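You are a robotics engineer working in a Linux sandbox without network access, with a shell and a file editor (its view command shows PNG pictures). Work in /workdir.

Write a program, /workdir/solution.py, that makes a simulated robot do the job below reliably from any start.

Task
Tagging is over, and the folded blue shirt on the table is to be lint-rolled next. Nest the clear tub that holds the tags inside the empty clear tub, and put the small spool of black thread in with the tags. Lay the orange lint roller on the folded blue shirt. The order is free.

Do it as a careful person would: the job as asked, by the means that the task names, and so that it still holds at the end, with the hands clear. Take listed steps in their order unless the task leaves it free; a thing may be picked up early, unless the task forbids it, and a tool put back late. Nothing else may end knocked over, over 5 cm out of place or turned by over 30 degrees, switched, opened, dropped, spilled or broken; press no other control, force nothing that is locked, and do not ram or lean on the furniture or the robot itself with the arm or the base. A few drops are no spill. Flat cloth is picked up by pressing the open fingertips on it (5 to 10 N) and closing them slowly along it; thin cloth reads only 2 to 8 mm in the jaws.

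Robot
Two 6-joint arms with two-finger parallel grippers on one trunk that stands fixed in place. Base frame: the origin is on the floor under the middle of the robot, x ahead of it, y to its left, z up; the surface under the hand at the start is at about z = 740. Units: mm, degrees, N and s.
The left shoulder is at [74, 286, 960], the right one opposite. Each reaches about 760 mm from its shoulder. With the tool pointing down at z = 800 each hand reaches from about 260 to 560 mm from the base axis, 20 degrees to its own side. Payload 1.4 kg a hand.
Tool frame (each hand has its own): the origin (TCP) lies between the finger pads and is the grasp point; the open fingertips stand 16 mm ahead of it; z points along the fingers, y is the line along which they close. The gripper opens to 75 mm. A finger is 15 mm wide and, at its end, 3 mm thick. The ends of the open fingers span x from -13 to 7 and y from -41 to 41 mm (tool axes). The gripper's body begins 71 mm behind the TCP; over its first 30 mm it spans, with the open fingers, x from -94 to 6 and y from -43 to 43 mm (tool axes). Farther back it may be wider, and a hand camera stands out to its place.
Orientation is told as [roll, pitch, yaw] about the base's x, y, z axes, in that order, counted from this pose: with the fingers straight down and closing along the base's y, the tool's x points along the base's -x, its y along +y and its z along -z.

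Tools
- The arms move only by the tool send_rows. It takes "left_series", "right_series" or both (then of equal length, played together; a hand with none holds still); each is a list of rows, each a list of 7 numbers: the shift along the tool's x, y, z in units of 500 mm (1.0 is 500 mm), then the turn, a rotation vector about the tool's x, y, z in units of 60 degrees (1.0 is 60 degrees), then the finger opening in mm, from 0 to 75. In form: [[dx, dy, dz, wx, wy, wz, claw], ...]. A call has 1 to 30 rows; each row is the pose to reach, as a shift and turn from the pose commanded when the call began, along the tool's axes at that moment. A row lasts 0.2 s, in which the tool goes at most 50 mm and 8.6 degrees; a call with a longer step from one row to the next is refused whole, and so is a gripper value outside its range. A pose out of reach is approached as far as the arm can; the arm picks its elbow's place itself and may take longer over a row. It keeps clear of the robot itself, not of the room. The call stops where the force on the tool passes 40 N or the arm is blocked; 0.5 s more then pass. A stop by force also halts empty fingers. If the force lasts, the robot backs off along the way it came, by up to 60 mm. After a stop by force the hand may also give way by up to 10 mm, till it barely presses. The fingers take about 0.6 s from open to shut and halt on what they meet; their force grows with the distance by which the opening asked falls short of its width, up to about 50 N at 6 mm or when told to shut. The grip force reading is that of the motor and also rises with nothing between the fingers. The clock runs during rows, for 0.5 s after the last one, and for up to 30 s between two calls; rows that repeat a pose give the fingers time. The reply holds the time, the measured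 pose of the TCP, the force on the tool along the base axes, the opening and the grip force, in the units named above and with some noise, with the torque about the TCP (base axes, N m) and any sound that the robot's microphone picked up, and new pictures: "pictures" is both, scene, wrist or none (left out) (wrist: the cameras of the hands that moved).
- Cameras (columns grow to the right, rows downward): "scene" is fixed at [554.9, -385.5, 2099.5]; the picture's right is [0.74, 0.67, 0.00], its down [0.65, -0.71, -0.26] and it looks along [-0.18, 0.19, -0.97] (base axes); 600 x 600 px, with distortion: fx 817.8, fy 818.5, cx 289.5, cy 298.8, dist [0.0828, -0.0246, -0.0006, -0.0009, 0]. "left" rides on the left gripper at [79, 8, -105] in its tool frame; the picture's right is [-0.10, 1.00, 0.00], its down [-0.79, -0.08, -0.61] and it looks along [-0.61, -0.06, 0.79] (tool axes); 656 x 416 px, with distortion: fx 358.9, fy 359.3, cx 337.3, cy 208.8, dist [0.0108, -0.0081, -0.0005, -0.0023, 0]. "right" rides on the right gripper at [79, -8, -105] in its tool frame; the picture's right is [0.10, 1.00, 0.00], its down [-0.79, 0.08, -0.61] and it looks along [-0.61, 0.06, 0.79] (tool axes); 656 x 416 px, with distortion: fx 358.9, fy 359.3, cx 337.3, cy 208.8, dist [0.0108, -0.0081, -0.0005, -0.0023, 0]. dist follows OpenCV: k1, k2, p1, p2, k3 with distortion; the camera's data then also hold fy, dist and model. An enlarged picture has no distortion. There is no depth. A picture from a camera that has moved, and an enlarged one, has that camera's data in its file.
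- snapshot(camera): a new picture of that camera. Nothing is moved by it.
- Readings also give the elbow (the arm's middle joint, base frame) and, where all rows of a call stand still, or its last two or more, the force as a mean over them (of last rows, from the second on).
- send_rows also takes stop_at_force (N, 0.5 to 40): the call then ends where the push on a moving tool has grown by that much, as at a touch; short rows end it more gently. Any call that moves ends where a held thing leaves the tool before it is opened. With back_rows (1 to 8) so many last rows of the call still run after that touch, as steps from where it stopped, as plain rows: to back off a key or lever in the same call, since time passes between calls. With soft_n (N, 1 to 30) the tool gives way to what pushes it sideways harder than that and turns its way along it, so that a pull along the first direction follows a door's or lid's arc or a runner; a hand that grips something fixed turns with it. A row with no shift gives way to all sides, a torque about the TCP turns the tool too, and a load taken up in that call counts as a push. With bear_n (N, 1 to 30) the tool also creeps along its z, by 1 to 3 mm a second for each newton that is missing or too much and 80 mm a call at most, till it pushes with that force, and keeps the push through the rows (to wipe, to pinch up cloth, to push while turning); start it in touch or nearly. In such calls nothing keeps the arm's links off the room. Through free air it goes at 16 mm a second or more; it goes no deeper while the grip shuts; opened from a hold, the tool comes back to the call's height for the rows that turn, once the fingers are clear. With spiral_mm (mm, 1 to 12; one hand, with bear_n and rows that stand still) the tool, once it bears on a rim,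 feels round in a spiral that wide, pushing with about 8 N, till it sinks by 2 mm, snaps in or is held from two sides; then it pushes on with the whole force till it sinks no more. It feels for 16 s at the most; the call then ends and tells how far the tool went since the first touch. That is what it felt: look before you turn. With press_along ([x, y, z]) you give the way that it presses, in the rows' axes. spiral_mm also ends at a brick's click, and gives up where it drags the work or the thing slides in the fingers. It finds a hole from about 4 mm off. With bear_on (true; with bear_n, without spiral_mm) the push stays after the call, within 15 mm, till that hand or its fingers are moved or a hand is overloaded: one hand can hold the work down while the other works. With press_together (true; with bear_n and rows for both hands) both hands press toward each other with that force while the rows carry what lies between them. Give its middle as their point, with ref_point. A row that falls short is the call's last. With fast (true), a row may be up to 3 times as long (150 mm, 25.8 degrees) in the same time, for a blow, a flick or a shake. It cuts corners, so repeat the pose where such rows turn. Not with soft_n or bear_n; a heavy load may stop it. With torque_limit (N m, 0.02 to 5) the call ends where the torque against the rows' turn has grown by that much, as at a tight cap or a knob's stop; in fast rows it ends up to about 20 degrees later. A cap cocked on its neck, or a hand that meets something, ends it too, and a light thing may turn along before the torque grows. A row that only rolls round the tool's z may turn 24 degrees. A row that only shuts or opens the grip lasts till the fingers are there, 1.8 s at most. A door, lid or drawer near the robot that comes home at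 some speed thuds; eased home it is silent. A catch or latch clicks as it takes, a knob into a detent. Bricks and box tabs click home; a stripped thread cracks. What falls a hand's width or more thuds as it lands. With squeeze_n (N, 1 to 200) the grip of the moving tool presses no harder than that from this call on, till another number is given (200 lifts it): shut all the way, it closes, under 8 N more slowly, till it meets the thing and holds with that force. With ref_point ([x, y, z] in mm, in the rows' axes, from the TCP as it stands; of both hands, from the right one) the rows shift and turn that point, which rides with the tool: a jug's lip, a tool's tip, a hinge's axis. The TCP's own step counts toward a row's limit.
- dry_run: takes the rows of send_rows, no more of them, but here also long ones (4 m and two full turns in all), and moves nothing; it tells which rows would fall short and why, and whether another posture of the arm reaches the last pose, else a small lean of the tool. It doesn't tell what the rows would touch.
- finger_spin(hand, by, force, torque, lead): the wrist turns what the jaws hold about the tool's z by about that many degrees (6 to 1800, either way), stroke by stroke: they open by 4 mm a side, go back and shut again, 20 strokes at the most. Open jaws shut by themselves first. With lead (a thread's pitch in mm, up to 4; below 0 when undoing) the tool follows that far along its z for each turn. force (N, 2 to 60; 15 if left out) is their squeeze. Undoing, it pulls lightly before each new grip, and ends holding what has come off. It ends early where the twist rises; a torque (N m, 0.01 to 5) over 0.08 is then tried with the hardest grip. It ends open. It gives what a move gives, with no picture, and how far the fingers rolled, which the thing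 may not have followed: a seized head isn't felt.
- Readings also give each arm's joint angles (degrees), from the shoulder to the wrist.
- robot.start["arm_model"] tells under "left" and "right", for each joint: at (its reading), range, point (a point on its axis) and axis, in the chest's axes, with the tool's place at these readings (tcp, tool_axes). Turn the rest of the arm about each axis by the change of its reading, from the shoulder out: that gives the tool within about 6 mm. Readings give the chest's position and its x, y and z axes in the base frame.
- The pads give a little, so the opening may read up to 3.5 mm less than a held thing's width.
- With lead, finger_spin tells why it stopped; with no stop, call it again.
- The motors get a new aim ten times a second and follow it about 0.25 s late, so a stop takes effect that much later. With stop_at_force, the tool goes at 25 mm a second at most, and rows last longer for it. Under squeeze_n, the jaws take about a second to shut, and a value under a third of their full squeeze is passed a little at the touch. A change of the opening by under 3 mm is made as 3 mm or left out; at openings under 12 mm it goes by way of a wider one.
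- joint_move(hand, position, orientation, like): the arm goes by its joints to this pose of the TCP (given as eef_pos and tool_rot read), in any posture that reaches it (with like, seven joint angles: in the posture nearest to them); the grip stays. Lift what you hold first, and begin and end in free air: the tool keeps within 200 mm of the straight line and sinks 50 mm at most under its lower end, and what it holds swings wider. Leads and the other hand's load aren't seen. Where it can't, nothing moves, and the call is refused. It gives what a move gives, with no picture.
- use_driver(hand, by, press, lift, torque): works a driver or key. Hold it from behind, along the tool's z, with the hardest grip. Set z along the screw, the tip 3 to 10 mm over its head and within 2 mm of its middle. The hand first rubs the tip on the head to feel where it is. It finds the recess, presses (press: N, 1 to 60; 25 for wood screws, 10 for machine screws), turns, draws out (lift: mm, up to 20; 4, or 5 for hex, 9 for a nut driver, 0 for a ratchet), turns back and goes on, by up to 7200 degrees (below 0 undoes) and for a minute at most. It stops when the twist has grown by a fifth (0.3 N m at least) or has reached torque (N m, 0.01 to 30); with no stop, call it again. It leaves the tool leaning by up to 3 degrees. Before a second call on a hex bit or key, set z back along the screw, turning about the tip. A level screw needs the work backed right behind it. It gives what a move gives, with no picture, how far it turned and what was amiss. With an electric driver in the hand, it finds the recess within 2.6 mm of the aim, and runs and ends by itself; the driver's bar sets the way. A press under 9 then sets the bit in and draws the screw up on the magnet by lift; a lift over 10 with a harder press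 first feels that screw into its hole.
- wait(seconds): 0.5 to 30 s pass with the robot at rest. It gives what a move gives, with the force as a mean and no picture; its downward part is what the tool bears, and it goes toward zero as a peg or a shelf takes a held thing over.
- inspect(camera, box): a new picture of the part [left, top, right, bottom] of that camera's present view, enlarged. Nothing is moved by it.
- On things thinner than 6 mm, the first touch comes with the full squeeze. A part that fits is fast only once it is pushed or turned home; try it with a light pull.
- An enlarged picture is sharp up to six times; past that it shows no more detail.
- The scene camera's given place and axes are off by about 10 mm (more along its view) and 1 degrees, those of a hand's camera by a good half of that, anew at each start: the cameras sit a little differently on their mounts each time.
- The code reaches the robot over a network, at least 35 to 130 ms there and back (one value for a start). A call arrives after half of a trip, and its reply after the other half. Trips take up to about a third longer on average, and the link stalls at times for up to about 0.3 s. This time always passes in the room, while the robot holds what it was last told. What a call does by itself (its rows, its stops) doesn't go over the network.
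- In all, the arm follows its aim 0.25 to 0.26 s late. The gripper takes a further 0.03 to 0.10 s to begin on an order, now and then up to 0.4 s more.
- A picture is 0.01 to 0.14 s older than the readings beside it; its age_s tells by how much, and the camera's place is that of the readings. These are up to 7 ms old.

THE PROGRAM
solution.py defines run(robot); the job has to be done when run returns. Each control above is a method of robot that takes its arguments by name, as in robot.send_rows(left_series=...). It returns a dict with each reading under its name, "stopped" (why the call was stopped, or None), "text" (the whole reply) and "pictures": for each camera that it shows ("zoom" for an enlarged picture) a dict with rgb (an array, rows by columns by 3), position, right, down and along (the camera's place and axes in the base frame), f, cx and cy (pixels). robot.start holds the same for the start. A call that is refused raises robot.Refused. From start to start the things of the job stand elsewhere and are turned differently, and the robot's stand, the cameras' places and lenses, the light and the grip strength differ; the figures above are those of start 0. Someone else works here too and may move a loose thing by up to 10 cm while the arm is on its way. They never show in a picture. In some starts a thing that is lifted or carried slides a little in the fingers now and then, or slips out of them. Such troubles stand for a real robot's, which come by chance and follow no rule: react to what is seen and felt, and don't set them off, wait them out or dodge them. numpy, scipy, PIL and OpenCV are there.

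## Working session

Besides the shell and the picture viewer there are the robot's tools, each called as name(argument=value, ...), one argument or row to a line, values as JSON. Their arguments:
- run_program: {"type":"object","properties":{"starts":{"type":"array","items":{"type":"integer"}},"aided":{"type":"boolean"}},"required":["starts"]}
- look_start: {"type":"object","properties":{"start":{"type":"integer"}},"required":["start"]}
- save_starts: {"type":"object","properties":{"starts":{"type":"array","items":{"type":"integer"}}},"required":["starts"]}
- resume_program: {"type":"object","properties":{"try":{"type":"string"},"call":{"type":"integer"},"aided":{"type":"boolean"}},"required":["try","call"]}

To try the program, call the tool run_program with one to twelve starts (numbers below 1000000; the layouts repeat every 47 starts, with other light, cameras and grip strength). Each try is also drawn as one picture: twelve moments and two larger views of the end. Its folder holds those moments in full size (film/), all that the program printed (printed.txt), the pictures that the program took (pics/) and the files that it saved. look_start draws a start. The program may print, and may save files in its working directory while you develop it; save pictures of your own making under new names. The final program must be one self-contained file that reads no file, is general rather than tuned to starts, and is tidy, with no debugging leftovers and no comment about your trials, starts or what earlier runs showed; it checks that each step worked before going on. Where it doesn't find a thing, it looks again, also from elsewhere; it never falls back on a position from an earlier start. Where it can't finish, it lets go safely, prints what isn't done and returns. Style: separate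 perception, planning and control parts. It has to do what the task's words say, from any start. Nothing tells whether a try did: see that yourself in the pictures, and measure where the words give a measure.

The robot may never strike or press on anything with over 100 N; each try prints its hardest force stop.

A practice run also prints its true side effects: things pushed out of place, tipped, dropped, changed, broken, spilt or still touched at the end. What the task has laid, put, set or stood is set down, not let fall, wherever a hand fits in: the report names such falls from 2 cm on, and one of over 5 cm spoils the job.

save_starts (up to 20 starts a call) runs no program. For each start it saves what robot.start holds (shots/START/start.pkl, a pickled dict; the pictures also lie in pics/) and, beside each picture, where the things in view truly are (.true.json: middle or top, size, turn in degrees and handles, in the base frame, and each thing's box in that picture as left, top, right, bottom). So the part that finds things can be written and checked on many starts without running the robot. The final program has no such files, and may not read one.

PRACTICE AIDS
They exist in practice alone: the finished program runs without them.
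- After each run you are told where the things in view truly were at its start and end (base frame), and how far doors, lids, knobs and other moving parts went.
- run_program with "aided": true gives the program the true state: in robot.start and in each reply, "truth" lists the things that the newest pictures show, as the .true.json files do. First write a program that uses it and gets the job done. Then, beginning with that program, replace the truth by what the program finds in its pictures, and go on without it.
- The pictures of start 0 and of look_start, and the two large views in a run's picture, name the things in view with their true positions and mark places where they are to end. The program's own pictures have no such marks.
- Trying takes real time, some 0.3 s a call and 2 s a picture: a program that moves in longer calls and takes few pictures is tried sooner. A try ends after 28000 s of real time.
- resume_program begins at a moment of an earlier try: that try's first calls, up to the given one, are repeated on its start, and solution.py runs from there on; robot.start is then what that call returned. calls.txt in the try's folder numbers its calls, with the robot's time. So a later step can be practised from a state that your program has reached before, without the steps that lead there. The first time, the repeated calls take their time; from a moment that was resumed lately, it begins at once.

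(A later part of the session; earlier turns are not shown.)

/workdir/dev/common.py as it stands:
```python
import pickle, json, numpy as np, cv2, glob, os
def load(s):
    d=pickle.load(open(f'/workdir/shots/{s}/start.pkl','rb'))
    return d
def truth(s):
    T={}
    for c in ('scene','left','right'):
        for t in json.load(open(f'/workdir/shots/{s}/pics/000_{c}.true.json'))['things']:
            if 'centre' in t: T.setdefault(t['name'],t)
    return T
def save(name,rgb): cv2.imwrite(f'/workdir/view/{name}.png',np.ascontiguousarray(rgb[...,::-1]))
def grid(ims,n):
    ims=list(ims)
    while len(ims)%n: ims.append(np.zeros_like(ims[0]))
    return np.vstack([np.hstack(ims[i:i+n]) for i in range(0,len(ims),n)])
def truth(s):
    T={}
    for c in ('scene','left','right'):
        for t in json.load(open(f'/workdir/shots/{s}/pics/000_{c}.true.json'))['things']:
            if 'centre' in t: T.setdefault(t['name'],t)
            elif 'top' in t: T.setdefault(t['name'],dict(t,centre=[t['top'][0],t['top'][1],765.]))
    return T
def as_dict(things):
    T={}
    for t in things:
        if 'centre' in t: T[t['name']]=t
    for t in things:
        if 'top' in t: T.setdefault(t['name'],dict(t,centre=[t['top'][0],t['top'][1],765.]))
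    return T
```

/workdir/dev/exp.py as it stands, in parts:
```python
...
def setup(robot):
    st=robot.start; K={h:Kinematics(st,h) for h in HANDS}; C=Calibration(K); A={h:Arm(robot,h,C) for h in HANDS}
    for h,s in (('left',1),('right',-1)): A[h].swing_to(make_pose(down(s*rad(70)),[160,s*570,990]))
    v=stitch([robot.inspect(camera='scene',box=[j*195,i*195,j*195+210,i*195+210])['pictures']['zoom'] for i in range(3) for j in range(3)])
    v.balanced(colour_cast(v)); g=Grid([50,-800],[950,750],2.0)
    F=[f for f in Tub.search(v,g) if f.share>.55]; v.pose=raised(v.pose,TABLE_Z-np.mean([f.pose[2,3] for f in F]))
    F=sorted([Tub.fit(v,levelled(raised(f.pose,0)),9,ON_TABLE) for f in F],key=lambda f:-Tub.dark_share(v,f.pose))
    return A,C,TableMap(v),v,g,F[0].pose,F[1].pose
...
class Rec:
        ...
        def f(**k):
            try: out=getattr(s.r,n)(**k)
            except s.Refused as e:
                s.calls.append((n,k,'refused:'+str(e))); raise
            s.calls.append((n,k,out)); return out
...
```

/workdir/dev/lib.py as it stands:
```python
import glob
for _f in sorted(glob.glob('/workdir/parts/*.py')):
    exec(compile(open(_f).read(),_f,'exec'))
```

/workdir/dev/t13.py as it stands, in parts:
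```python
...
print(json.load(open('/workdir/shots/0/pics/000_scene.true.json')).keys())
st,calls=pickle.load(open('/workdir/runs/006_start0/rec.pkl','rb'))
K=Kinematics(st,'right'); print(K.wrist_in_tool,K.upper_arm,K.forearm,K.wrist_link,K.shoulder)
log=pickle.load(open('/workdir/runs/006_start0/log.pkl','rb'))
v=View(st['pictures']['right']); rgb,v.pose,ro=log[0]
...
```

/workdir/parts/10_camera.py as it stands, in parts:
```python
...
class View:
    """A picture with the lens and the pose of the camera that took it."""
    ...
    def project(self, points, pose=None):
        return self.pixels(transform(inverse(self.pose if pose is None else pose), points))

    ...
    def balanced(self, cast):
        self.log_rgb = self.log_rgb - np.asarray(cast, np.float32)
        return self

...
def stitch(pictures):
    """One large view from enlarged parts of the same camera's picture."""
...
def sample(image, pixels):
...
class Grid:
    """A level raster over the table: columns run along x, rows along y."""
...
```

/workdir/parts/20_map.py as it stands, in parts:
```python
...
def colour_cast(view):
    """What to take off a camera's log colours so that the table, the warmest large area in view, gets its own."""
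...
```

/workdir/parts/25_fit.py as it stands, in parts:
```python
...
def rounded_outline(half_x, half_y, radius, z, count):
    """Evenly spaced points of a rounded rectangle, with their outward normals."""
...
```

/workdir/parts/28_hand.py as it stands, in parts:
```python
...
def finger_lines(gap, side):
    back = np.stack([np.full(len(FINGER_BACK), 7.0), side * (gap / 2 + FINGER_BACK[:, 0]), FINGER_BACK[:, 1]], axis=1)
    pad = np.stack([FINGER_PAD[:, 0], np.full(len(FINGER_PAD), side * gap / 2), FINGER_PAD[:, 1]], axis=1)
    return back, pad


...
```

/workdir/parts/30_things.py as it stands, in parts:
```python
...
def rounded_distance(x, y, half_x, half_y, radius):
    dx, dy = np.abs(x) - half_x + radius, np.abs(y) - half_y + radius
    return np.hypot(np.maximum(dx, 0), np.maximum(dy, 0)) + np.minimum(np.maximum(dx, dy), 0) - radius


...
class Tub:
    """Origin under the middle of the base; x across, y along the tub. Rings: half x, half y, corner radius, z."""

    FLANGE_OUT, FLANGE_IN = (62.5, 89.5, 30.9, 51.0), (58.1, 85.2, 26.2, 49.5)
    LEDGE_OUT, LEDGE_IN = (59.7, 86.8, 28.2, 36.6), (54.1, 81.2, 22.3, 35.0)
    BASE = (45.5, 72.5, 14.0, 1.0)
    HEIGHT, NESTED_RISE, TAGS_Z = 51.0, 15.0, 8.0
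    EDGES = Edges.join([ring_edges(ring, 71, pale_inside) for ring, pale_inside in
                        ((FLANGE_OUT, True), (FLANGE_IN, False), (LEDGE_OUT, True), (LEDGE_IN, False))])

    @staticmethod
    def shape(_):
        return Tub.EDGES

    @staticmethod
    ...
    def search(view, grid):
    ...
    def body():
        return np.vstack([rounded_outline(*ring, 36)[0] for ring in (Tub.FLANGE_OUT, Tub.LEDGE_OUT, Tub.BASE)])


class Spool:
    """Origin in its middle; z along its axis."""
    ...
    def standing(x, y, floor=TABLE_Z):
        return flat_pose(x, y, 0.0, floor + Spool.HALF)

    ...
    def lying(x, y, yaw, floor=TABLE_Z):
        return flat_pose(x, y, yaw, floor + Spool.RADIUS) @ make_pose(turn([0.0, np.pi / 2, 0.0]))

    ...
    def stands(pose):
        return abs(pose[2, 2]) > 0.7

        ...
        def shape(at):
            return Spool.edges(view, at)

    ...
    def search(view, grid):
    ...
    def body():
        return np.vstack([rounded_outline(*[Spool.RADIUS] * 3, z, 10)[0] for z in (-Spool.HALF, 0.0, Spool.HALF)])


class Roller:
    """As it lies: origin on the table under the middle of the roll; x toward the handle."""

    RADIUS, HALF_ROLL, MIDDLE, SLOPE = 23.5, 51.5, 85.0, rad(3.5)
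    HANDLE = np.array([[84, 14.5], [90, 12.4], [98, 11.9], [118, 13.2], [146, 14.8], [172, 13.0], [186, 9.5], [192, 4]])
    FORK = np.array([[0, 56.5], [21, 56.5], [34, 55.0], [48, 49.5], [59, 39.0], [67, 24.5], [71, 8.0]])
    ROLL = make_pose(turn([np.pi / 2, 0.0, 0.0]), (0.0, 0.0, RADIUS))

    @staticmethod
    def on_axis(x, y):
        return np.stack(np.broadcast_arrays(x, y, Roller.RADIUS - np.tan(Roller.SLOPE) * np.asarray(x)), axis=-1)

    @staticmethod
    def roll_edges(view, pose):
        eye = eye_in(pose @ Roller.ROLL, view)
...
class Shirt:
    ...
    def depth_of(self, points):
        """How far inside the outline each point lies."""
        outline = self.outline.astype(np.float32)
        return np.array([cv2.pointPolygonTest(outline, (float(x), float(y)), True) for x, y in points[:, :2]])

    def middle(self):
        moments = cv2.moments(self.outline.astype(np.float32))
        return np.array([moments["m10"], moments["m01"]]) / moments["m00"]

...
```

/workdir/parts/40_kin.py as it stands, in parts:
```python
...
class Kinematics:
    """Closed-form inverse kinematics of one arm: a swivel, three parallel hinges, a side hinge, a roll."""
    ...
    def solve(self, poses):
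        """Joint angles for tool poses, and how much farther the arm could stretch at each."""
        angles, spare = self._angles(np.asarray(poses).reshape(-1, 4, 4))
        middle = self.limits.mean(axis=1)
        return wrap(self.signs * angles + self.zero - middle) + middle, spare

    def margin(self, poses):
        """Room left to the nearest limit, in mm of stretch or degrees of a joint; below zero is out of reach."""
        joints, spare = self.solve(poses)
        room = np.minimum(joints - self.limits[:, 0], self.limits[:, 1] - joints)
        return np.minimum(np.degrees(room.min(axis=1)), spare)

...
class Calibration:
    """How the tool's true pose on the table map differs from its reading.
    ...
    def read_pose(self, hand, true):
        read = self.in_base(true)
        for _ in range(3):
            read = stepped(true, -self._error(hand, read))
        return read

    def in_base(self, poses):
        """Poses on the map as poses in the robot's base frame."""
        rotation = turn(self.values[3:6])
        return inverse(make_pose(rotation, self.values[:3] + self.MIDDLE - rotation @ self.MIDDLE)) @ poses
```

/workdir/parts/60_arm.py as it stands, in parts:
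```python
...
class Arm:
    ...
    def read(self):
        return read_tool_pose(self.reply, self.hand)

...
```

```bash
cd /workdir && df -h . | tail -1 && du -sh runs shots dev && python3 - <<'EOF'
import re
p='parts/30_things.py'; s=open(p).read()
s=s.replace("HEIGHT, NESTED_RISE, TAGS_Z = 51.0, 15.0, 8.0","HEIGHT, NESTED_RISE, TAGS_Z = 51.0, 16.0, 8.0")
s=s.replace("""    RADIUS, HALF_ROLL, MIDDLE, SLOPE = 23.5, 51.5, 85.0, rad(3.5)
""","""    RADIUS, HALF_ROLL, MIDDLE = 23.5, 51.5, 85.0
    ARCH = np.array([[0, 23.5], [71, 35.0], [84, 37.0], [100, 36.0], [120, 32.0], [140, 25.0], [160, 16.5], [185, 7.0]])
""")
s=s.replace("Roller.RADIUS - np.tan(Roller.SLOPE) * np.asarray(x)","np.interp(x, *Roller.ARCH.T)")
open(p,'w').write(s)
p='parts/40_kin.py'; s=open(p).read()
s=s.replace('''    def margin(self, poses):
        """Room left to the nearest limit, in mm of stretch or degrees of a joint; below zero is out of reach."""
        joints, spare = self.solve(poses)
        room = np.minimum(joints - self.limits[:, 0], self.limits[:, 1] - joints)
''','''    def margin(self, poses, offsets=0.0):
        """Room left to the nearest limit, in mm of stretch or degrees of a joint; below zero is out of reach."""
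        joints, spare = self.solve(poses)
        room = np.minimum(joints - offsets - self.limits[:, 0], self.limits[:, 1] - joints + offsets)
''')
s=s.replace('''    def in_base(self, poses):
        """Poses on the map as poses in the robot's base frame."""
        rotation = turn(self.values[3:6])
        return inverse(make_pose(rotation, self.values[:3] + self.MIDDLE - rotation @ self.MIDDLE)) @ poses
''','''    def base(self):
        """The robot's base frame on the map."""
        rotation = turn(self.values[3:6])
        return make_pose(rotation, self.values[:3] + self.MIDDLE - rotation @ self.MIDDLE)

    def margin(self, hand, poses):
        """The arm's room to its limits at true poses of the tool, which may come in an array of any shape."""
        first, poses = 7 + 6 * HANDS.index(hand), np.asarray(poses)
        margins = self.kinematics[hand].margin(inverse(self.base()) @ poses, self.values[first:first + 6])
        return margins.reshape(poses.shape[:-2])
''').replace("read = self.in_base(true)","read = inverse(self.base()) @ true")
open(p,'w').write(s)
EOF
cat > parts/50_plan.py <<'EOF'


# ======================================================================================
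# Planning: room for the hand
# ======================================================================================

@dataclass
class Block:
    """A prism on a rounded rectangle (half x, half y, corner radius); with a `wall` it is hollow."""
    pose: np.ndarray
    outline: tuple
    height: float
    wall: float = np.inf

    def distances(self, points):
        """How far the points lie beside the block, and how far above its top."""
        local = transform(inverse(self.pose), points)
        beside = rounded_distance(local[..., 0], local[..., 1], *self.outline)
        return np.maximum(beside, -beside - self.wall), local[..., 2] - self.height


def clearance(points, blocks):
    return min((np.maximum(*block.distances(points)).min() for block in blocks), default=np.inf)


def tub_blocks(pose):
    return [Block(pose, Tub.FLANGE_OUT[:3], Tub.HEIGHT, 12.0)]


def spool_blocks(pose):
    radius, top = (Spool.RADIUS, Spool.HALF) if Spool.stands(pose) else (24.0, Spool.RADIUS)
    return [Block(make_pose(position=pose[:3, 3]), (radius,) * 3, top)]


def roller_blocks(pose):
    parts = ((23.0, (47.0, 59.0, 20.0), 47.0), (110.0, (40.0, 15.0, 2.0), 47.0), (171.0, (22.0, 15.0, 8.0), 30.0))
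    return [Block(pose @ flat_pose(x, 0.0, 0.0, 0.0), outline, height) for x, outline, height in parts]


BLOCKS = {"tag tub": tub_blocks, "empty tub": tub_blocks, "spool": spool_blocks, "roller": roller_blocks}


def blocks_of(layout, names):
    return [block for name in names if name in layout and name in BLOCKS for block in BLOCKS[name](layout[name])]


HAND_BULK = np.vstack([lattice((50, 25), (43, 21.5), (15, 15)) + [-44, 0, -86],
                       lattice((50, 50), (52, 52), (20, 20)) + [-44, 0, -145],
                       lattice((14, 14), (22, 22), (15, 15)) + [79, 0, -105],
                       lattice((12, 12), (15, 15), (0, 1)) + [38, 0, -96]])


def finger_points(opening):
    return np.vstack([line for side in (-1, 1) for line in finger_lines(opening, side)])


def placed(poses, points):
    """The points as carried by each of the poses."""
    poses = np.asarray(poses)
    return points @ poses[:, :3, :3].transpose(0, 2, 1) + poses[:, None, :3, 3]


def drawn_back(poses, distance):
    return poses @ make_pose(position=(0.0, 0.0, -distance))


# ======================================================================================
# Planning: how each thing is held and where it may go
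# ======================================================================================

@dataclass
class Grip:
    """The ways to hold a thing: tool poses in the thing's own frame, and what speaks against each."""
    tools: np.ndarray
    costs: np.ndarray
    body: np.ndarray
    opening: float
    squeeze: float
    held_gaps: tuple


def tool_pose(position, yaw=0.0, tilt=0.0, lean=0.0, pad=(0.0, 0.0)):
    """A tool pose with the pads' point (x, z) at `position`; `lean` turns about the closing line, `tilt` slants it."""
    rotation = turn([0.0, 0.0, yaw]) @ FINGERS_DOWN @ turn([tilt, 0.0, 0.0]) @ turn([0.0, lean, 0.0])
    return make_pose(rotation, position - rotation @ [pad[0], 0.0, pad[1]])


def lowest_pad_point(lean):
    return FINGER_PAD[np.argmax(FINGER_PAD @ [-np.sin(lean), np.cos(lean)])]


def make_grip(options, *handling):
    return Grip(np.array([tool for tool, _ in options]), np.array([cost for _, cost in options]), *handling)


def tub_grip(_):
    """One wall is pinched just under the rim, with the fingers slanted as the wall and its flange are."""
    slant, depth, options = rad(13), 11.0, []
    walls = [(flat_pose(0.0, 0.0, side, 0.0), along, 60.3, abs(along) / 15) for side in (np.pi / 2, -np.pi / 2)
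             for along in (0.0, -15.0, 15.0, -30.0, 30.0)]
    walls += [(flat_pose(0.0, 0.0, side, 0.0), 0.0, 87.3, 3.0) for side in (0.0, np.pi)]
    for (wall, along, out, cost), way, lean in itertools.product(walls, (1, -1), rad(np.arange(-40, 41, 8))):
        tips = np.array([along, out - depth * np.sin(slant), Tub.HEIGHT - depth * np.cos(slant)])
        tool = tool_pose(tips, (1 - way) * np.pi / 2, way * slant, lean, lowest_pad_point(lean))
        options.append((wall @ tool, cost + (lean / rad(20)) ** 2))
    return make_grip(options, Tub.body(), 28.0, 25.0, (2.0, 14.0))


def spool_grip(pose):
    leans, options = rad(np.arange(-40, 41, 8)), []
    if Spool.stands(pose):
        for yaw, lean in itertools.product(rad(np.arange(0, 360, 15)), leans):
            options.append((tool_pose(5.0 * UP, yaw, 0.0, lean, (-3.0, 1.0)), (lean / rad(25)) ** 2))
    else:
        upright = inverse(Spool.lying(0.0, 0.0, 0.0, 0.0))
        for quarter, lean in itertools.product(range(4), leans):
            tool = tool_pose(4.0 * UP, quarter * np.pi / 2, 0.0, lean, lowest_pad_point(lean) * [0.0, 1.0])
            options.append((upright @ tool, (lean / rad(25)) ** 2 + 2.0 * (quarter % 2)))
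    return make_grip(options, Spool.body(), 54.0 if Spool.stands(pose) else 62.0, 20.0, (18.0, 46.0))


def roller_grip(_):
    options = []
    for x, yaw, tilt, lean, depth in itertools.product((94.0, 108.0, 124.0), (0.0, np.pi), rad(np.arange(-55, 56, 11)),
                                                       rad(np.arange(-48, 49, 12)), (8.0, 0.0)):
        cost = (tilt / rad(35)) ** 2 + (lean / rad(30)) ** 2 + (x - 94.0) / 20 + (8.0 - depth) / 8
        options.append((tool_pose(Roller.on_axis(x, 0.0), yaw, tilt, lean, (-4.0, -depth)), cost))
    return make_grip(options, Roller.body(), 50.0, 200.0, (17.0, 36.0))


def resting_pose(name, pose):
    """The thing's pose when it rests at the origin in the way it does now."""
    if name != "spool":
        return np.eye(4)
    return Spool.standing(0.0, 0.0, 0.0) if Spool.stands(pose) else Spool.lying(0.0, 0.0, 0.0, 0.0)


def spool_goals(layout):
    rest = resting_pose("spool", layout["spool"])
    return [(layout["tag tub"] @ flat_pose(x, y, yaw, Tub.TAGS_Z) @ rest, (x / 10) ** 2 + (y / 20) ** 2)
            for x, y, _ in lattice((14, 14), (36, 18), (0, 1)) for yaw in rad(np.arange(0, 360, 15))]


def tub_goals(layout):
    return [(layout["empty tub"] @ flat_pose(0.0, 0.0, yaw, Tub.NESTED_RISE), 0.0) for yaw in (0.0, np.pi)]


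def roller_goals(layout):
    shirt, goals = layout["shirt"], []
    for (x, y, _), yaw in itertools.product(lattice((30, 10), (30, 10), (0, 1)), rad(np.arange(0, 360, 10))):
        pose = flat_pose(*(shirt.middle() + [x, y]), yaw, Shirt.TOP) @ flat_pose(-Roller.MIDDLE, 0.0, 0.0, 0.0)
        depth = shirt.depth_of(transform(pose, Roller.FEET)).min()
        if depth > 12.0:
            goals.append((pose, (max(40.0 - depth, 0.0) / 10) ** 2 + (np.hypot(x, y) / 20) ** 2))
    return goals


# ======================================================================================
# Planning: moving a thing
# ======================================================================================

@dataclass
class Plan:
    hand: str
    grasp: np.ndarray       # the tool in the thing's frame
    goal: np.ndarray        # the thing's pose when set down
    path: list              # the tool's poses from above the start to above the goal


class Planner:
    """Chooses hand, grasp, goal and path for one thing among the others."""

    STAND_OFF, LEAST_MARGIN = 60.0, 4.0

    def __init__(self, calibration, layout, name, target, grip):
        self.calibration, self.name, self.grip = calibration, name, grip
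        self.target = blocks_of(layout, [target])
        self.others = blocks_of(layout, set(layout) - {name, target})
        self.platform = [Block(calibration.base(), (172.0, 480.0, 1.0), 848.0)]

    def _reach_cost(self, hand, tools):
        """Grows toward the arm's limits; infinite where the tool can't come to these poses and leave them."""
        lifted = tools.copy()
        lifted[..., 2, 3] += 55.0
        margin = self.calibration.margin(hand, [tools, lifted, drawn_back(tools, self.STAND_OFF)]).min(axis=0)
        return np.where(margin > self.LEAST_MARGIN, (np.maximum(20.0 - margin, 0.0) / 9) ** 2, np.inf)

    def hand_fits(self, tool, thing):
        """Whether the open hand can come straight to this pose by the thing and touch nothing on the way."""
        tools = [drawn_back(tool, distance) for distance in np.linspace(0.0, self.STAND_OFF, 4)]
        fingers, bulk = placed(tools, finger_points(self.grip.opening)), placed(tools, HAND_BULK)
        around = self.others + self.platform
        return (fingers[..., 2].min() > TABLE_Z + 3.0 and bulk[..., 2].min() > TABLE_Z + 18.0
                and clearance(fingers, around) > 9.0 and clearance(fingers, self.target) > 3.5
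                and clearance(bulk, around + self.target + BLOCKS[self.name](thing)) > 14.0)

    def hover(self, hand, tool):
        """A pose over the tool's stand-off that is high enough to swing to, or None."""
        near = drawn_back(tool, self.STAND_OFF)
        lowest = transform(near, np.vstack([HAND_BULK, finger_points(WIDE_OPEN)]))[:, 2].min()
        inward = unit(np.append(self.calibration.kinematics[hand].base - near[:2, 3], 0.0))
        for distance in (0.0, 25.0, 50.0, 80.0, -30.0):
            pose = shifted(near, max(TABLE_Z + 120.0 - lowest, 20.0) * UP + distance * inward)
            if self.calibration.margin(hand, pose) > self.LEAST_MARGIN:
                return pose
        return None

    def _path(self, hand, grasp, start, goal):
        """Tool poses that carry the thing no higher than it takes to clear what lies near its way."""
        distance, angle = gap_between(start, goal)
        count = 1 + int(max(distance / 25.0, angle / rad(7.0)))
        things = np.array([blend(start, goal, share) for share in np.linspace(0.0, 1.0, count + 1)])
        tools = things @ grasp
        points = np.concatenate([placed(things, self.grip.body), placed(tools, HAND_BULK),
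                                 placed(tools, finger_points(30.0))], axis=1)
        lifts = np.maximum(TABLE_Z + 32.0 - points[..., 2].min(axis=1), np.linspace(0.0, 25.0, count + 1))
        for blocks, berth in ((self.others, 35.0), (self.target, 90.0)):
            for beside, above in (block.distances(points) for block in blocks):
                lifts = np.maximum(lifts, np.where(beside < berth, 20.0 - above, 0.0).max(axis=1))
        tools[:, 2, 3] += maximum_filter1d(lifts, 3, mode="nearest")
        joints = self.calibration.kinematics[hand].solve(tools)[0]
        if (self.calibration.margin(hand, tools).min() > self.LEAST_MARGIN / 2
                and np.abs(np.diff(joints, axis=0)).max() < rad(40)
                and clearance(placed(tools, HAND_BULK), self.platform) > 14.0):
            return list(tools)
        return None

    def _goal_costs(self, hand, grasps, start, goals):
        poses, costs = np.array([pose for pose, _ in goals]), np.array([cost for _, cost in goals])
        turning = np.arccos(np.clip((np.sum(poses[:, :3, :3] * start[:3, :3], axis=(1, 2)) - 1) / 2, -1.0, 1.0))
        return self._reach_cost(hand, poses @ grasps[:, None]) + costs + (turning / rad(120)) ** 2

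    def free_goals(self, goals):
        return [goal for goal in goals if clearance(transform(goal[0], self.grip.body), self.others) > 10.0]

    def delivery(self, hand, grasp, start, goals, costs=None):
        """The best plan that brings the thing, held by this grasp, to one of the goals; or None."""
        if not goals:
            return None
        costs = self._goal_costs(hand, grasp[None], start, goals)[0] if costs is None else costs
        for index in np.argsort(costs)[:min(25, np.isfinite(costs).sum())]:
            goal = goals[index][0]
            path = self.hand_fits(goal @ grasp, goal) and self._path(hand, grasp, start, goal)
            if path and self.hover(hand, goal @ grasp) is not None:
                return Plan(hand, grasp, goal, path)
        return None

    def plans(self, start, goals):
        """Ways to bring the thing from where it rests to one of the goals, the best first."""
        options = []
        for hand in HANDS if goals else ():
            costs = self.grip.costs + self._reach_cost(hand, start @ self.grip.tools)
            likely = np.argsort(costs)[:np.isfinite(costs).sum()]
            fitting = (index for index in likely if self.hand_fits(start @ self.grip.tools[index], start))
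            for index in itertools.islice(fitting, 160):
                goal_costs = self._goal_costs(hand, self.grip.tools[[index]], start, goals)[0]
                options.append((costs[index] + goal_costs.min(), hand, index, goal_costs))
        for cost, hand, index, goal_costs in sorted(options, key=lambda option: option[0]):
            grasp = self.grip.tools[index]
            if np.isfinite(cost) and self.hover(hand, start @ grasp) is not None:
                plan = self.delivery(hand, grasp, start, goals, goal_costs)
                if plan:
                    plan.cost = cost
                    yield plan
EOF
python3 - <<'EOF'
p='/workdir/parts/00_head.py'; s=open(p).read()
s=s.replace("from scipy.spatial","from scipy.ndimage import maximum_filter1d\nfrom scipy.spatial"); open(p,'w').write(s)
p='/workdir/parts/30_things.py'; s=open(p).read()
s=s.replace("    ROLL = make_pose(turn([np.pi / 2","    FEET = np.array([[0.0, -HALF_ROLL, 0.0], [0.0, HALF_ROLL, 0.0], [185.0, 0.0, 0.0]])\n    ROLL = make_pose(turn([np.pi / 2"); open(p,'w').write(s)
EOF
cat > dev/t15.py <<'EOF'
import sys,time; sys.path.insert(0,'/workdir/dev')
from exp import *
from common import *
def true_layout(s):
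    T=truth(s); L={}
    for n,k in (('tag tub','tag tub'),('empty tub','lower plastic tub')): L[n]=flat_pose(*T[k]['centre'][:2],rad(T[k]['yaw']))
    L['spool']=Spool.standing(*T['thread spool']['centre'][:2]); t=T['lint roller']; L['roller']=flat_pose(*t['centre'][:2],rad(t['yaw']-90))@flat_pose(-86,0,0,0)
    c=np.array(T['folded blue shirt']['centre'][:2]); L['shirt']=Shirt(c+rounded_outline(125,110,15,0,24)[0][:,:2]@turn([0,0,-.35])[:2,:2].T,True)
    return L
STEPS=(('spool','tag tub',spool_grip,spool_goals),('tag tub','empty tub',tub_grip,tub_goals),('roller','shirt',roller_grip,roller_goals))
if __name__=='__main__':
  for s in range(40):
    st=load(s); C=Calibration({h:Kinematics(st,h) for h in HANDS}); L=true_layout(s); line=f'{s:2d}'; t=time.time()
    for n,tg,gf,goalf in STEPS:
        P=Planner(C,L,n,tg,gf(L[n])); p=next(P.plans(L[n],P.free_goals(goalf(L))),None)
        if p is None: line+=f' | {n[:3]} NONE {L[n][:2,3].round()} {np.degrees(yaw_of(L[n])):.0f}'; continue
        T0=L[n]@p.grasp; T1=p.goal@p.grasp
        line+=f' | {n[:3]} {p.hand[0]} c{p.cost:4.1f} tilt{np.degrees(np.arccos(-T0[2,2])):3.0f} m{C.margin(p.hand,T0):3.0f}{C.margin(p.hand,T1):3.0f} turn{np.degrees(gap_between(T0,T1)[1]):4.0f}'
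        L[n]=p.goal
    print(line,'%.1fs'%(time.time()-t))
EOF
python3 dev/t15.py
```

```text
/dev/vda        252G  1.9G   80G   3% /
285M	runs
155M	shots
107M	dev
 0 | spo r c 0.0 tilt  0 m 44 44 turn   3 | tag l c 0.1 tilt 13 m 43 53 turn  31 | rol r c 1.9 tilt 16 m 28 67 turn  81 0.7s
 1 | spo r c 0.1 tilt  8 m 31 21 turn   0 | tag l c 6.7 tilt 34 m 71 28 turn 117 | rol r c 1.8 tilt 24 m 28 71 turn  24 0.7s
 2 | spo l c 0.0 tilt  0 m 54 48 turn   3 | tag l c 0.0 tilt 13 m 54 43 turn  23 | rol l c 3.2 tilt 41 m 54 30 turn  44 0.8s
 3 | spo l c 0.0 tilt  0 m 33 54 turn   7 | tag l c 1.7 tilt 13 m 54 39 turn 155 | rol l c 3.3 tilt 41 m 41 27 turn   0 0.8s
 4 | spo r c 3.3 tilt  8 m  4 22 turn  29 | tag l c 0.2 tilt 13 m 55 47 turn  48 | rol NONE [579. -93.] 62 0.5s
 5 | spo r c 0.0 tilt  0 m 51 37 turn   4 | tag l c 1.1 tilt 21 m 64 33 turn  78 | rol r c 1.2 tilt  0 m 41 43 turn  20 0.6s
 6 | spo r c 0.0 tilt  0 m 41 50 turn   0 | tag l c 0.1 tilt 13 m 41 40 turn  34 | rol r c 1.5 tilt  0 m 26 38 turn  69 0.9s
 7 | spo r c 0.0 tilt  0 m 43 39 turn   3 | tag l c 0.8 tilt 21 m 42 33 turn  43 | rol NONE [ 672. -200.] 59 0.5s
 8 | spo r c 0.0 tilt  0 m 49 30 turn   3 | tag l c 0.7 tilt 21 m 49 24 turn  26 | rol r c 3.7 tilt 35 m 25 63 turn  80 0.6s
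 9 | spo r c 0.0 tilt  0 m 56 41 turn   6 | tag l c 4.3 tilt 42 m 59 32 turn  64 | rol r c 1.2 tilt  0 m 29 34 turn  20 0.7s
10 | spo r c 0.0 tilt  0 m 29 31 turn   7 | tag l c 1.1 tilt 15 m 38 56 turn 115 | rol NONE [612. -28.] 25 0.6s
11 | spo r c 0.0 tilt  0 m 46 52 turn   7 | tag r c 1.5 tilt 27 m 26 33 turn  28 | rol r c 2.0 tilt 22 m 19 44 turn  37 0.7s
12 | spo r c 0.0 tilt  0 m 45 54 turn   5 | tag r c 0.4 tilt 13 m 44 34 turn  77 | rol r c 3.7 tilt 32 m 27 48 turn  78 0.7s
13 | spo r c 0.0 tilt  0 m 42 29 turn   0 | tag l c 0.8 tilt 15 m 46 27 turn  66 | rol r c 1.3 tilt 12 m 42 58 turn  18 0.7s
14 | spo r c 0.0 tilt  0 m 32 36 turn   0 | tag l c 7.8 tilt 42 m 73 36 turn 106 | rol r c 4.2 tilt 44 m 18 45 turn  25 0.5s
15 | spo r c 0.3 tilt  8 m 23 25 turn   6 | tag l c 0.7 tilt 21 m 33 53 turn  31 | rol r c 1.3 tilt 11 m 31 39 turn   3 0.7s
16 | spo r c 0.0 tilt  0 m 57 37 turn   6 | tag l c 3.4 tilt 15 m  5 26 turn  28 | rol r c 4.4 tilt 45 m 26 52 turn  84 0.6s
17 | spo r c 0.2 tilt  8 m 29 17 turn  11 | tag r c 3.2 tilt 34 m 49 66 turn  94 | rol r c 1.3 tilt 12 m 48 51 turn  19 0.7s
18 | spo r c 0.0 tilt  0 m 49 34 turn   3 | tag l c 0.6 tilt 15 m 42 25 turn  77 | rol r c 4.3 tilt 45 m 26 52 turn  69 0.5s
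19 | spo r c 0.0 tilt  0 m 50 45 turn   1 | tag r c 0.0 tilt 13 m 49 30 turn   5 | rol r c 3.1 tilt 22 m 11 44 turn  44 0.5s
20 | spo r c 0.0 tilt  0 m 32 31 turn   6 | tag l c 0.2 tilt 15 m 48 32 turn   2 | rol r c 1.2 tilt 11 m 35 38 turn   4 0.8s
21 | spo r c 0.0 tilt  0 m 53 37 turn   6 | tag l c 0.1 tilt 13 m 32 35 turn  42 | rol r c 4.2 tilt 45 m 32 52 turn  65 0.6s
22 | spo l c 0.3 tilt  8 m 19 16 turn  28 | tag l c 0.7 tilt 21 m 43 29 turn  27 | rol r c 1.2 tilt  0 m 39 46 turn  20 0.9s
23 | spo r c 0.4 tilt 16 m 45 30 turn   6 | tag l c 1.5 tilt 27 m 33 45 turn  38 | rol r c 1.4 tilt 16 m 37 45 turn   9 0.8s
24 | spo r c 0.0 tilt  0 m 45 40 turn   4 | tag r c 1.1 tilt 21 m 34 44 turn  85 | rol r c 1.2 tilt  0 m 32 38 turn  19 0.7s
25 | spo r c 0.0 tilt  0 m 53 30 turn   5 | tag l c 0.1 tilt 13 m 38 54 turn  36 | rol r c 1.2 tilt  0 m 29 34 turn  20 0.7s
26 | spo r c 0.0 tilt  0 m 55 32 turn   0 | tag l c 0.7 tilt 15 m 41 21 turn  88 | rol NONE [ 664. -125.] 58 0.5s
27 | spo r c 0.0 tilt  0 m 34 33 turn   0 | tag r c 0.0 tilt 13 m 37 53 turn  13 | rol r c 1.2 tilt  0 m 41 38 turn  20 0.7s
28 | spo r c 0.0 tilt  0 m 56 32 turn   1 | tag l c 0.2 tilt 15 m 36 50 turn  32 | rol r c 1.3 tilt 12 m 40 46 turn  20 0.6s
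29 | spo r c 0.4 tilt 16 m 26 33 turn   7 | tag l c 0.7 tilt 21 m 48 52 turn  12 | rol r c 1.2 tilt  0 m 39 46 turn  20 0.8s
30 | spo r c 0.0 tiltnan m 35 27 turn   7 | tag l c 1.0 tilt 15 m 30 31 turn 104 | rol r c 1.2 tilt  0 m 41 43 turn  20 0.8s
31 | spo l c 0.0 tilt  0 m 45 53 turn   7 | tag l c 0.0 tilt 13 m 50 50 turn  26 | rol l c 5.3 tilt 54 m 49 26 turn  35 0.7s
32 | spo r c 0.0 tiltnan m 46 28 turn   0 | tag l c 1.6 tilt 27 m 31 51 turn  46 | rol r c 1.3 tilt 12 m 42 41 turn  20 0.6s
33 | spo r c 0.0 tilt  0 m 47 34 turn   0 | tag l c 0.0 tilt 13 m 43 45 turn  12 | rol r c 1.2 tiltnan m 36 28 turn  13 0.8s
34 | spo r c 0.0 tilt  0 m 56 32 turn   2 | tag r c 1.3 tilt 21 m 39 37 turn 101 | rol r c 1.2 tilt  0 m 35 34 turn  19 0.8s
35 | spo r c 0.0 tilt  0 m 50 35 turn   5 | tag l c 0.4 tilt 15 m 42 50 turn  59 | rol r c 1.2 tilt  0 m 40 43 turn  20 0.9s
36 | spo r c 0.0 tilt  0 m 22 31 turn   2 | tag r c 1.1 tilt 21 m 37 43 turn  84 | rol r c 1.3 tilt 12 m 50 55 turn  24 0.7s
37 | spo r c 0.0 tilt  0 m 49 44 turn   7 | tag l c 0.4 tilt 13 m 52 30 turn  67 | rol NONE [548. -72.] 39 0.6s
38 | spo r c 0.0 tilt  0 m 54 35 turn   4 | tag l c 4.3 tilt 42 m 63 35 turn  62 | rol NONE [ 619. -184.] 7 0.6s
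39 | spo r c 0.0 tilt  0 m 45 41 turn   0 | tag l c 0.0 tilt 13 m 38 47 turn   6 | rol r c 3.2 tilt 22 m 10 36 turn  63 0.7s/workdir/dev/t15.py:18: RuntimeWarning: invalid value encountered in arccos
  line+=f' | {n[:3]} {p.hand[0]} c{p.cost:4.1f} tilt{np.degrees(np.arccos(-T0[2,2])):3.0f} m{C.margin(p.hand,T0):3.0f}{C.margin(p.hand,T1):3.0f} turn{np.degrees(gap_between(T0,T1)[1]):4.0f}'
```

```bash
cd /workdir
cat > dev/t16.py <<'EOF'
from t15 import *
for s in (4,7,10,26,37,38):
    st=load(s); C=Calibration({h:Kinematics(st,h) for h in HANDS}); L=true_layout(s); L['tag tub']=raised(L['empty tub'],16); del L['spool']
    g=roller_grip(0); P=Planner(C,L,'roller','shirt',g); R=L['roller']
    print(s,R[:2,3].round(),np.degrees(yaw_of(R)).round(),'grasp pt',transform(R,[94,0,0])[:2].round(),'tub',L['empty tub'][:2,3],'shirt',L['shirt'].middle().round())
    for h in HANDS:
        m=C.margin(h,R@g.tools); c=P._reach_cost(h,R@g.tools); fit=np.array([P.hand_fits(R@t,R) for t in g.tools])
        print('   ',h,'reach',np.isfinite(c).sum(),'fits',fit.sum(),'both',(np.isfinite(c)&fit).sum(),'best m fit',m[fit].max().round())
EOF
cd dev && python3 t16.py
```

```text
4 [579. -93.] 62.0 grasp pt [623. -10.] tub [397. 180.] shirt [ 403. -431.]
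    left reach 235 fits 342 both 36 best m fit 34.0
    right reach 77 fits 342 both 0 best m fit 1.0
7 [ 672. -200.] 59.0 grasp pt [ 720. -119.] tub [412.  87.] shirt [ 453. -531.]
    left reach 0 fits 342 both 0 best m fit -47.0
    right reach 45 fits 342 both 0 best m fit -15.0
10 [612. -28.] 25.0 grasp pt [697.  11.] tub [556. 245.] shirt [ 453. -381.]
    left reach 46 fits 342 both 0 best m fit -10.0
    right reach 0 fits 342 both 0 best m fit -61.0
26 [ 664. -125.] 58.0 grasp pt [714. -45.] tub [411. 234.] shirt [ 453. -481.]
    left reach 0 fits 342 both 0 best m fit -5.0
    right reach 18 fits 342 both 0 best m fit -36.0
37 [548. -72.] 39.0 grasp pt [621. -13.] tub [316. 193.] shirt [ 403. -431.]
    left reach 190 fits 342 both 15 best m fit 47.0
    right reach 78 fits 342 both 0 best m fit -20.0
38 [ 619. -184.] 7.0 grasp pt [ 712. -173.] tub [538. 119.] shirt [ 453. -531.]
    left reach 0 fits 342 both 0 best m fit -125.0
    right reach 31 fits 342 both 0 best m fit -56.0
```

```bash
cd /workdir && cat > dev/t17.py <<'EOF'
import sys; sys.path.insert(0,'/workdir/dev')
from exp import *
from common import *
st,calls=pickle.load(open('/workdir/runs/006_start0/rec.pkl','rb'))
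log=pickle.load(open('/workdir/runs/006_start0/log.pkl','rb'))
v=View(st['pictures']['right']); rgb,v.pose,ro=log[0]
# near fork arm, unrolled on its plan curve
x,z=np.meshgrid(np.arange(-30,80,.2),np.arange(60,-10,-.2))
y=np.interp(x,Roller.FORK[:,0],Roller.FORK[:,1])+2.5
im=sample(rgb,v.project(transform(ro,np.stack([x,y,z],-1)))).copy()
for zz in range(0,60,10): cv2.line(im,(0,int((60-zz)*5)),(1000,int((60-zz)*5)),(0,255,0) if zz==0 else (0,120,255),1)
for xx in range(-20,80,10): cv2.line(im,(int((xx+30)*5),0),(int((xx+30)*5),12),(255,0,0),1); cv2.putText(im,str(xx),(int((xx+30)*5)-10,26),0,.4,(255,0,0),1)
ims=[im]
sv=stitch([o['pictures']['zoom'] for n,k,o in calls if n=='inspect'][:9]); sv.balanced(colour_cast(sv)); R=max(Roller.search(sv,Grid([300,-500],[900,200],2.)),key=lambda f:f.share).pose
x,y=np.meshgrid(np.arange(-30,107.5,.25),np.arange(75,-75,-.25))
im=sample(sv.rgb,sv.project(transform(R,np.stack([x,y,np.interp(x,*Roller.ARCH.T)],-1)))).copy()
for s in (-1,1):
    for a,b in Roller.FORK: cv2.circle(im,(int((a+30)*4),int((75-s*b)*4)),2,(0,0,255),-1)
ims.append(im); print(transform(inverse(R),sv.pose[:3,3]))
save('a',np.vstack(ims))
EOF
python3 dev/t17.py
```

```text
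[-151.6   46.6 1359.5]
```

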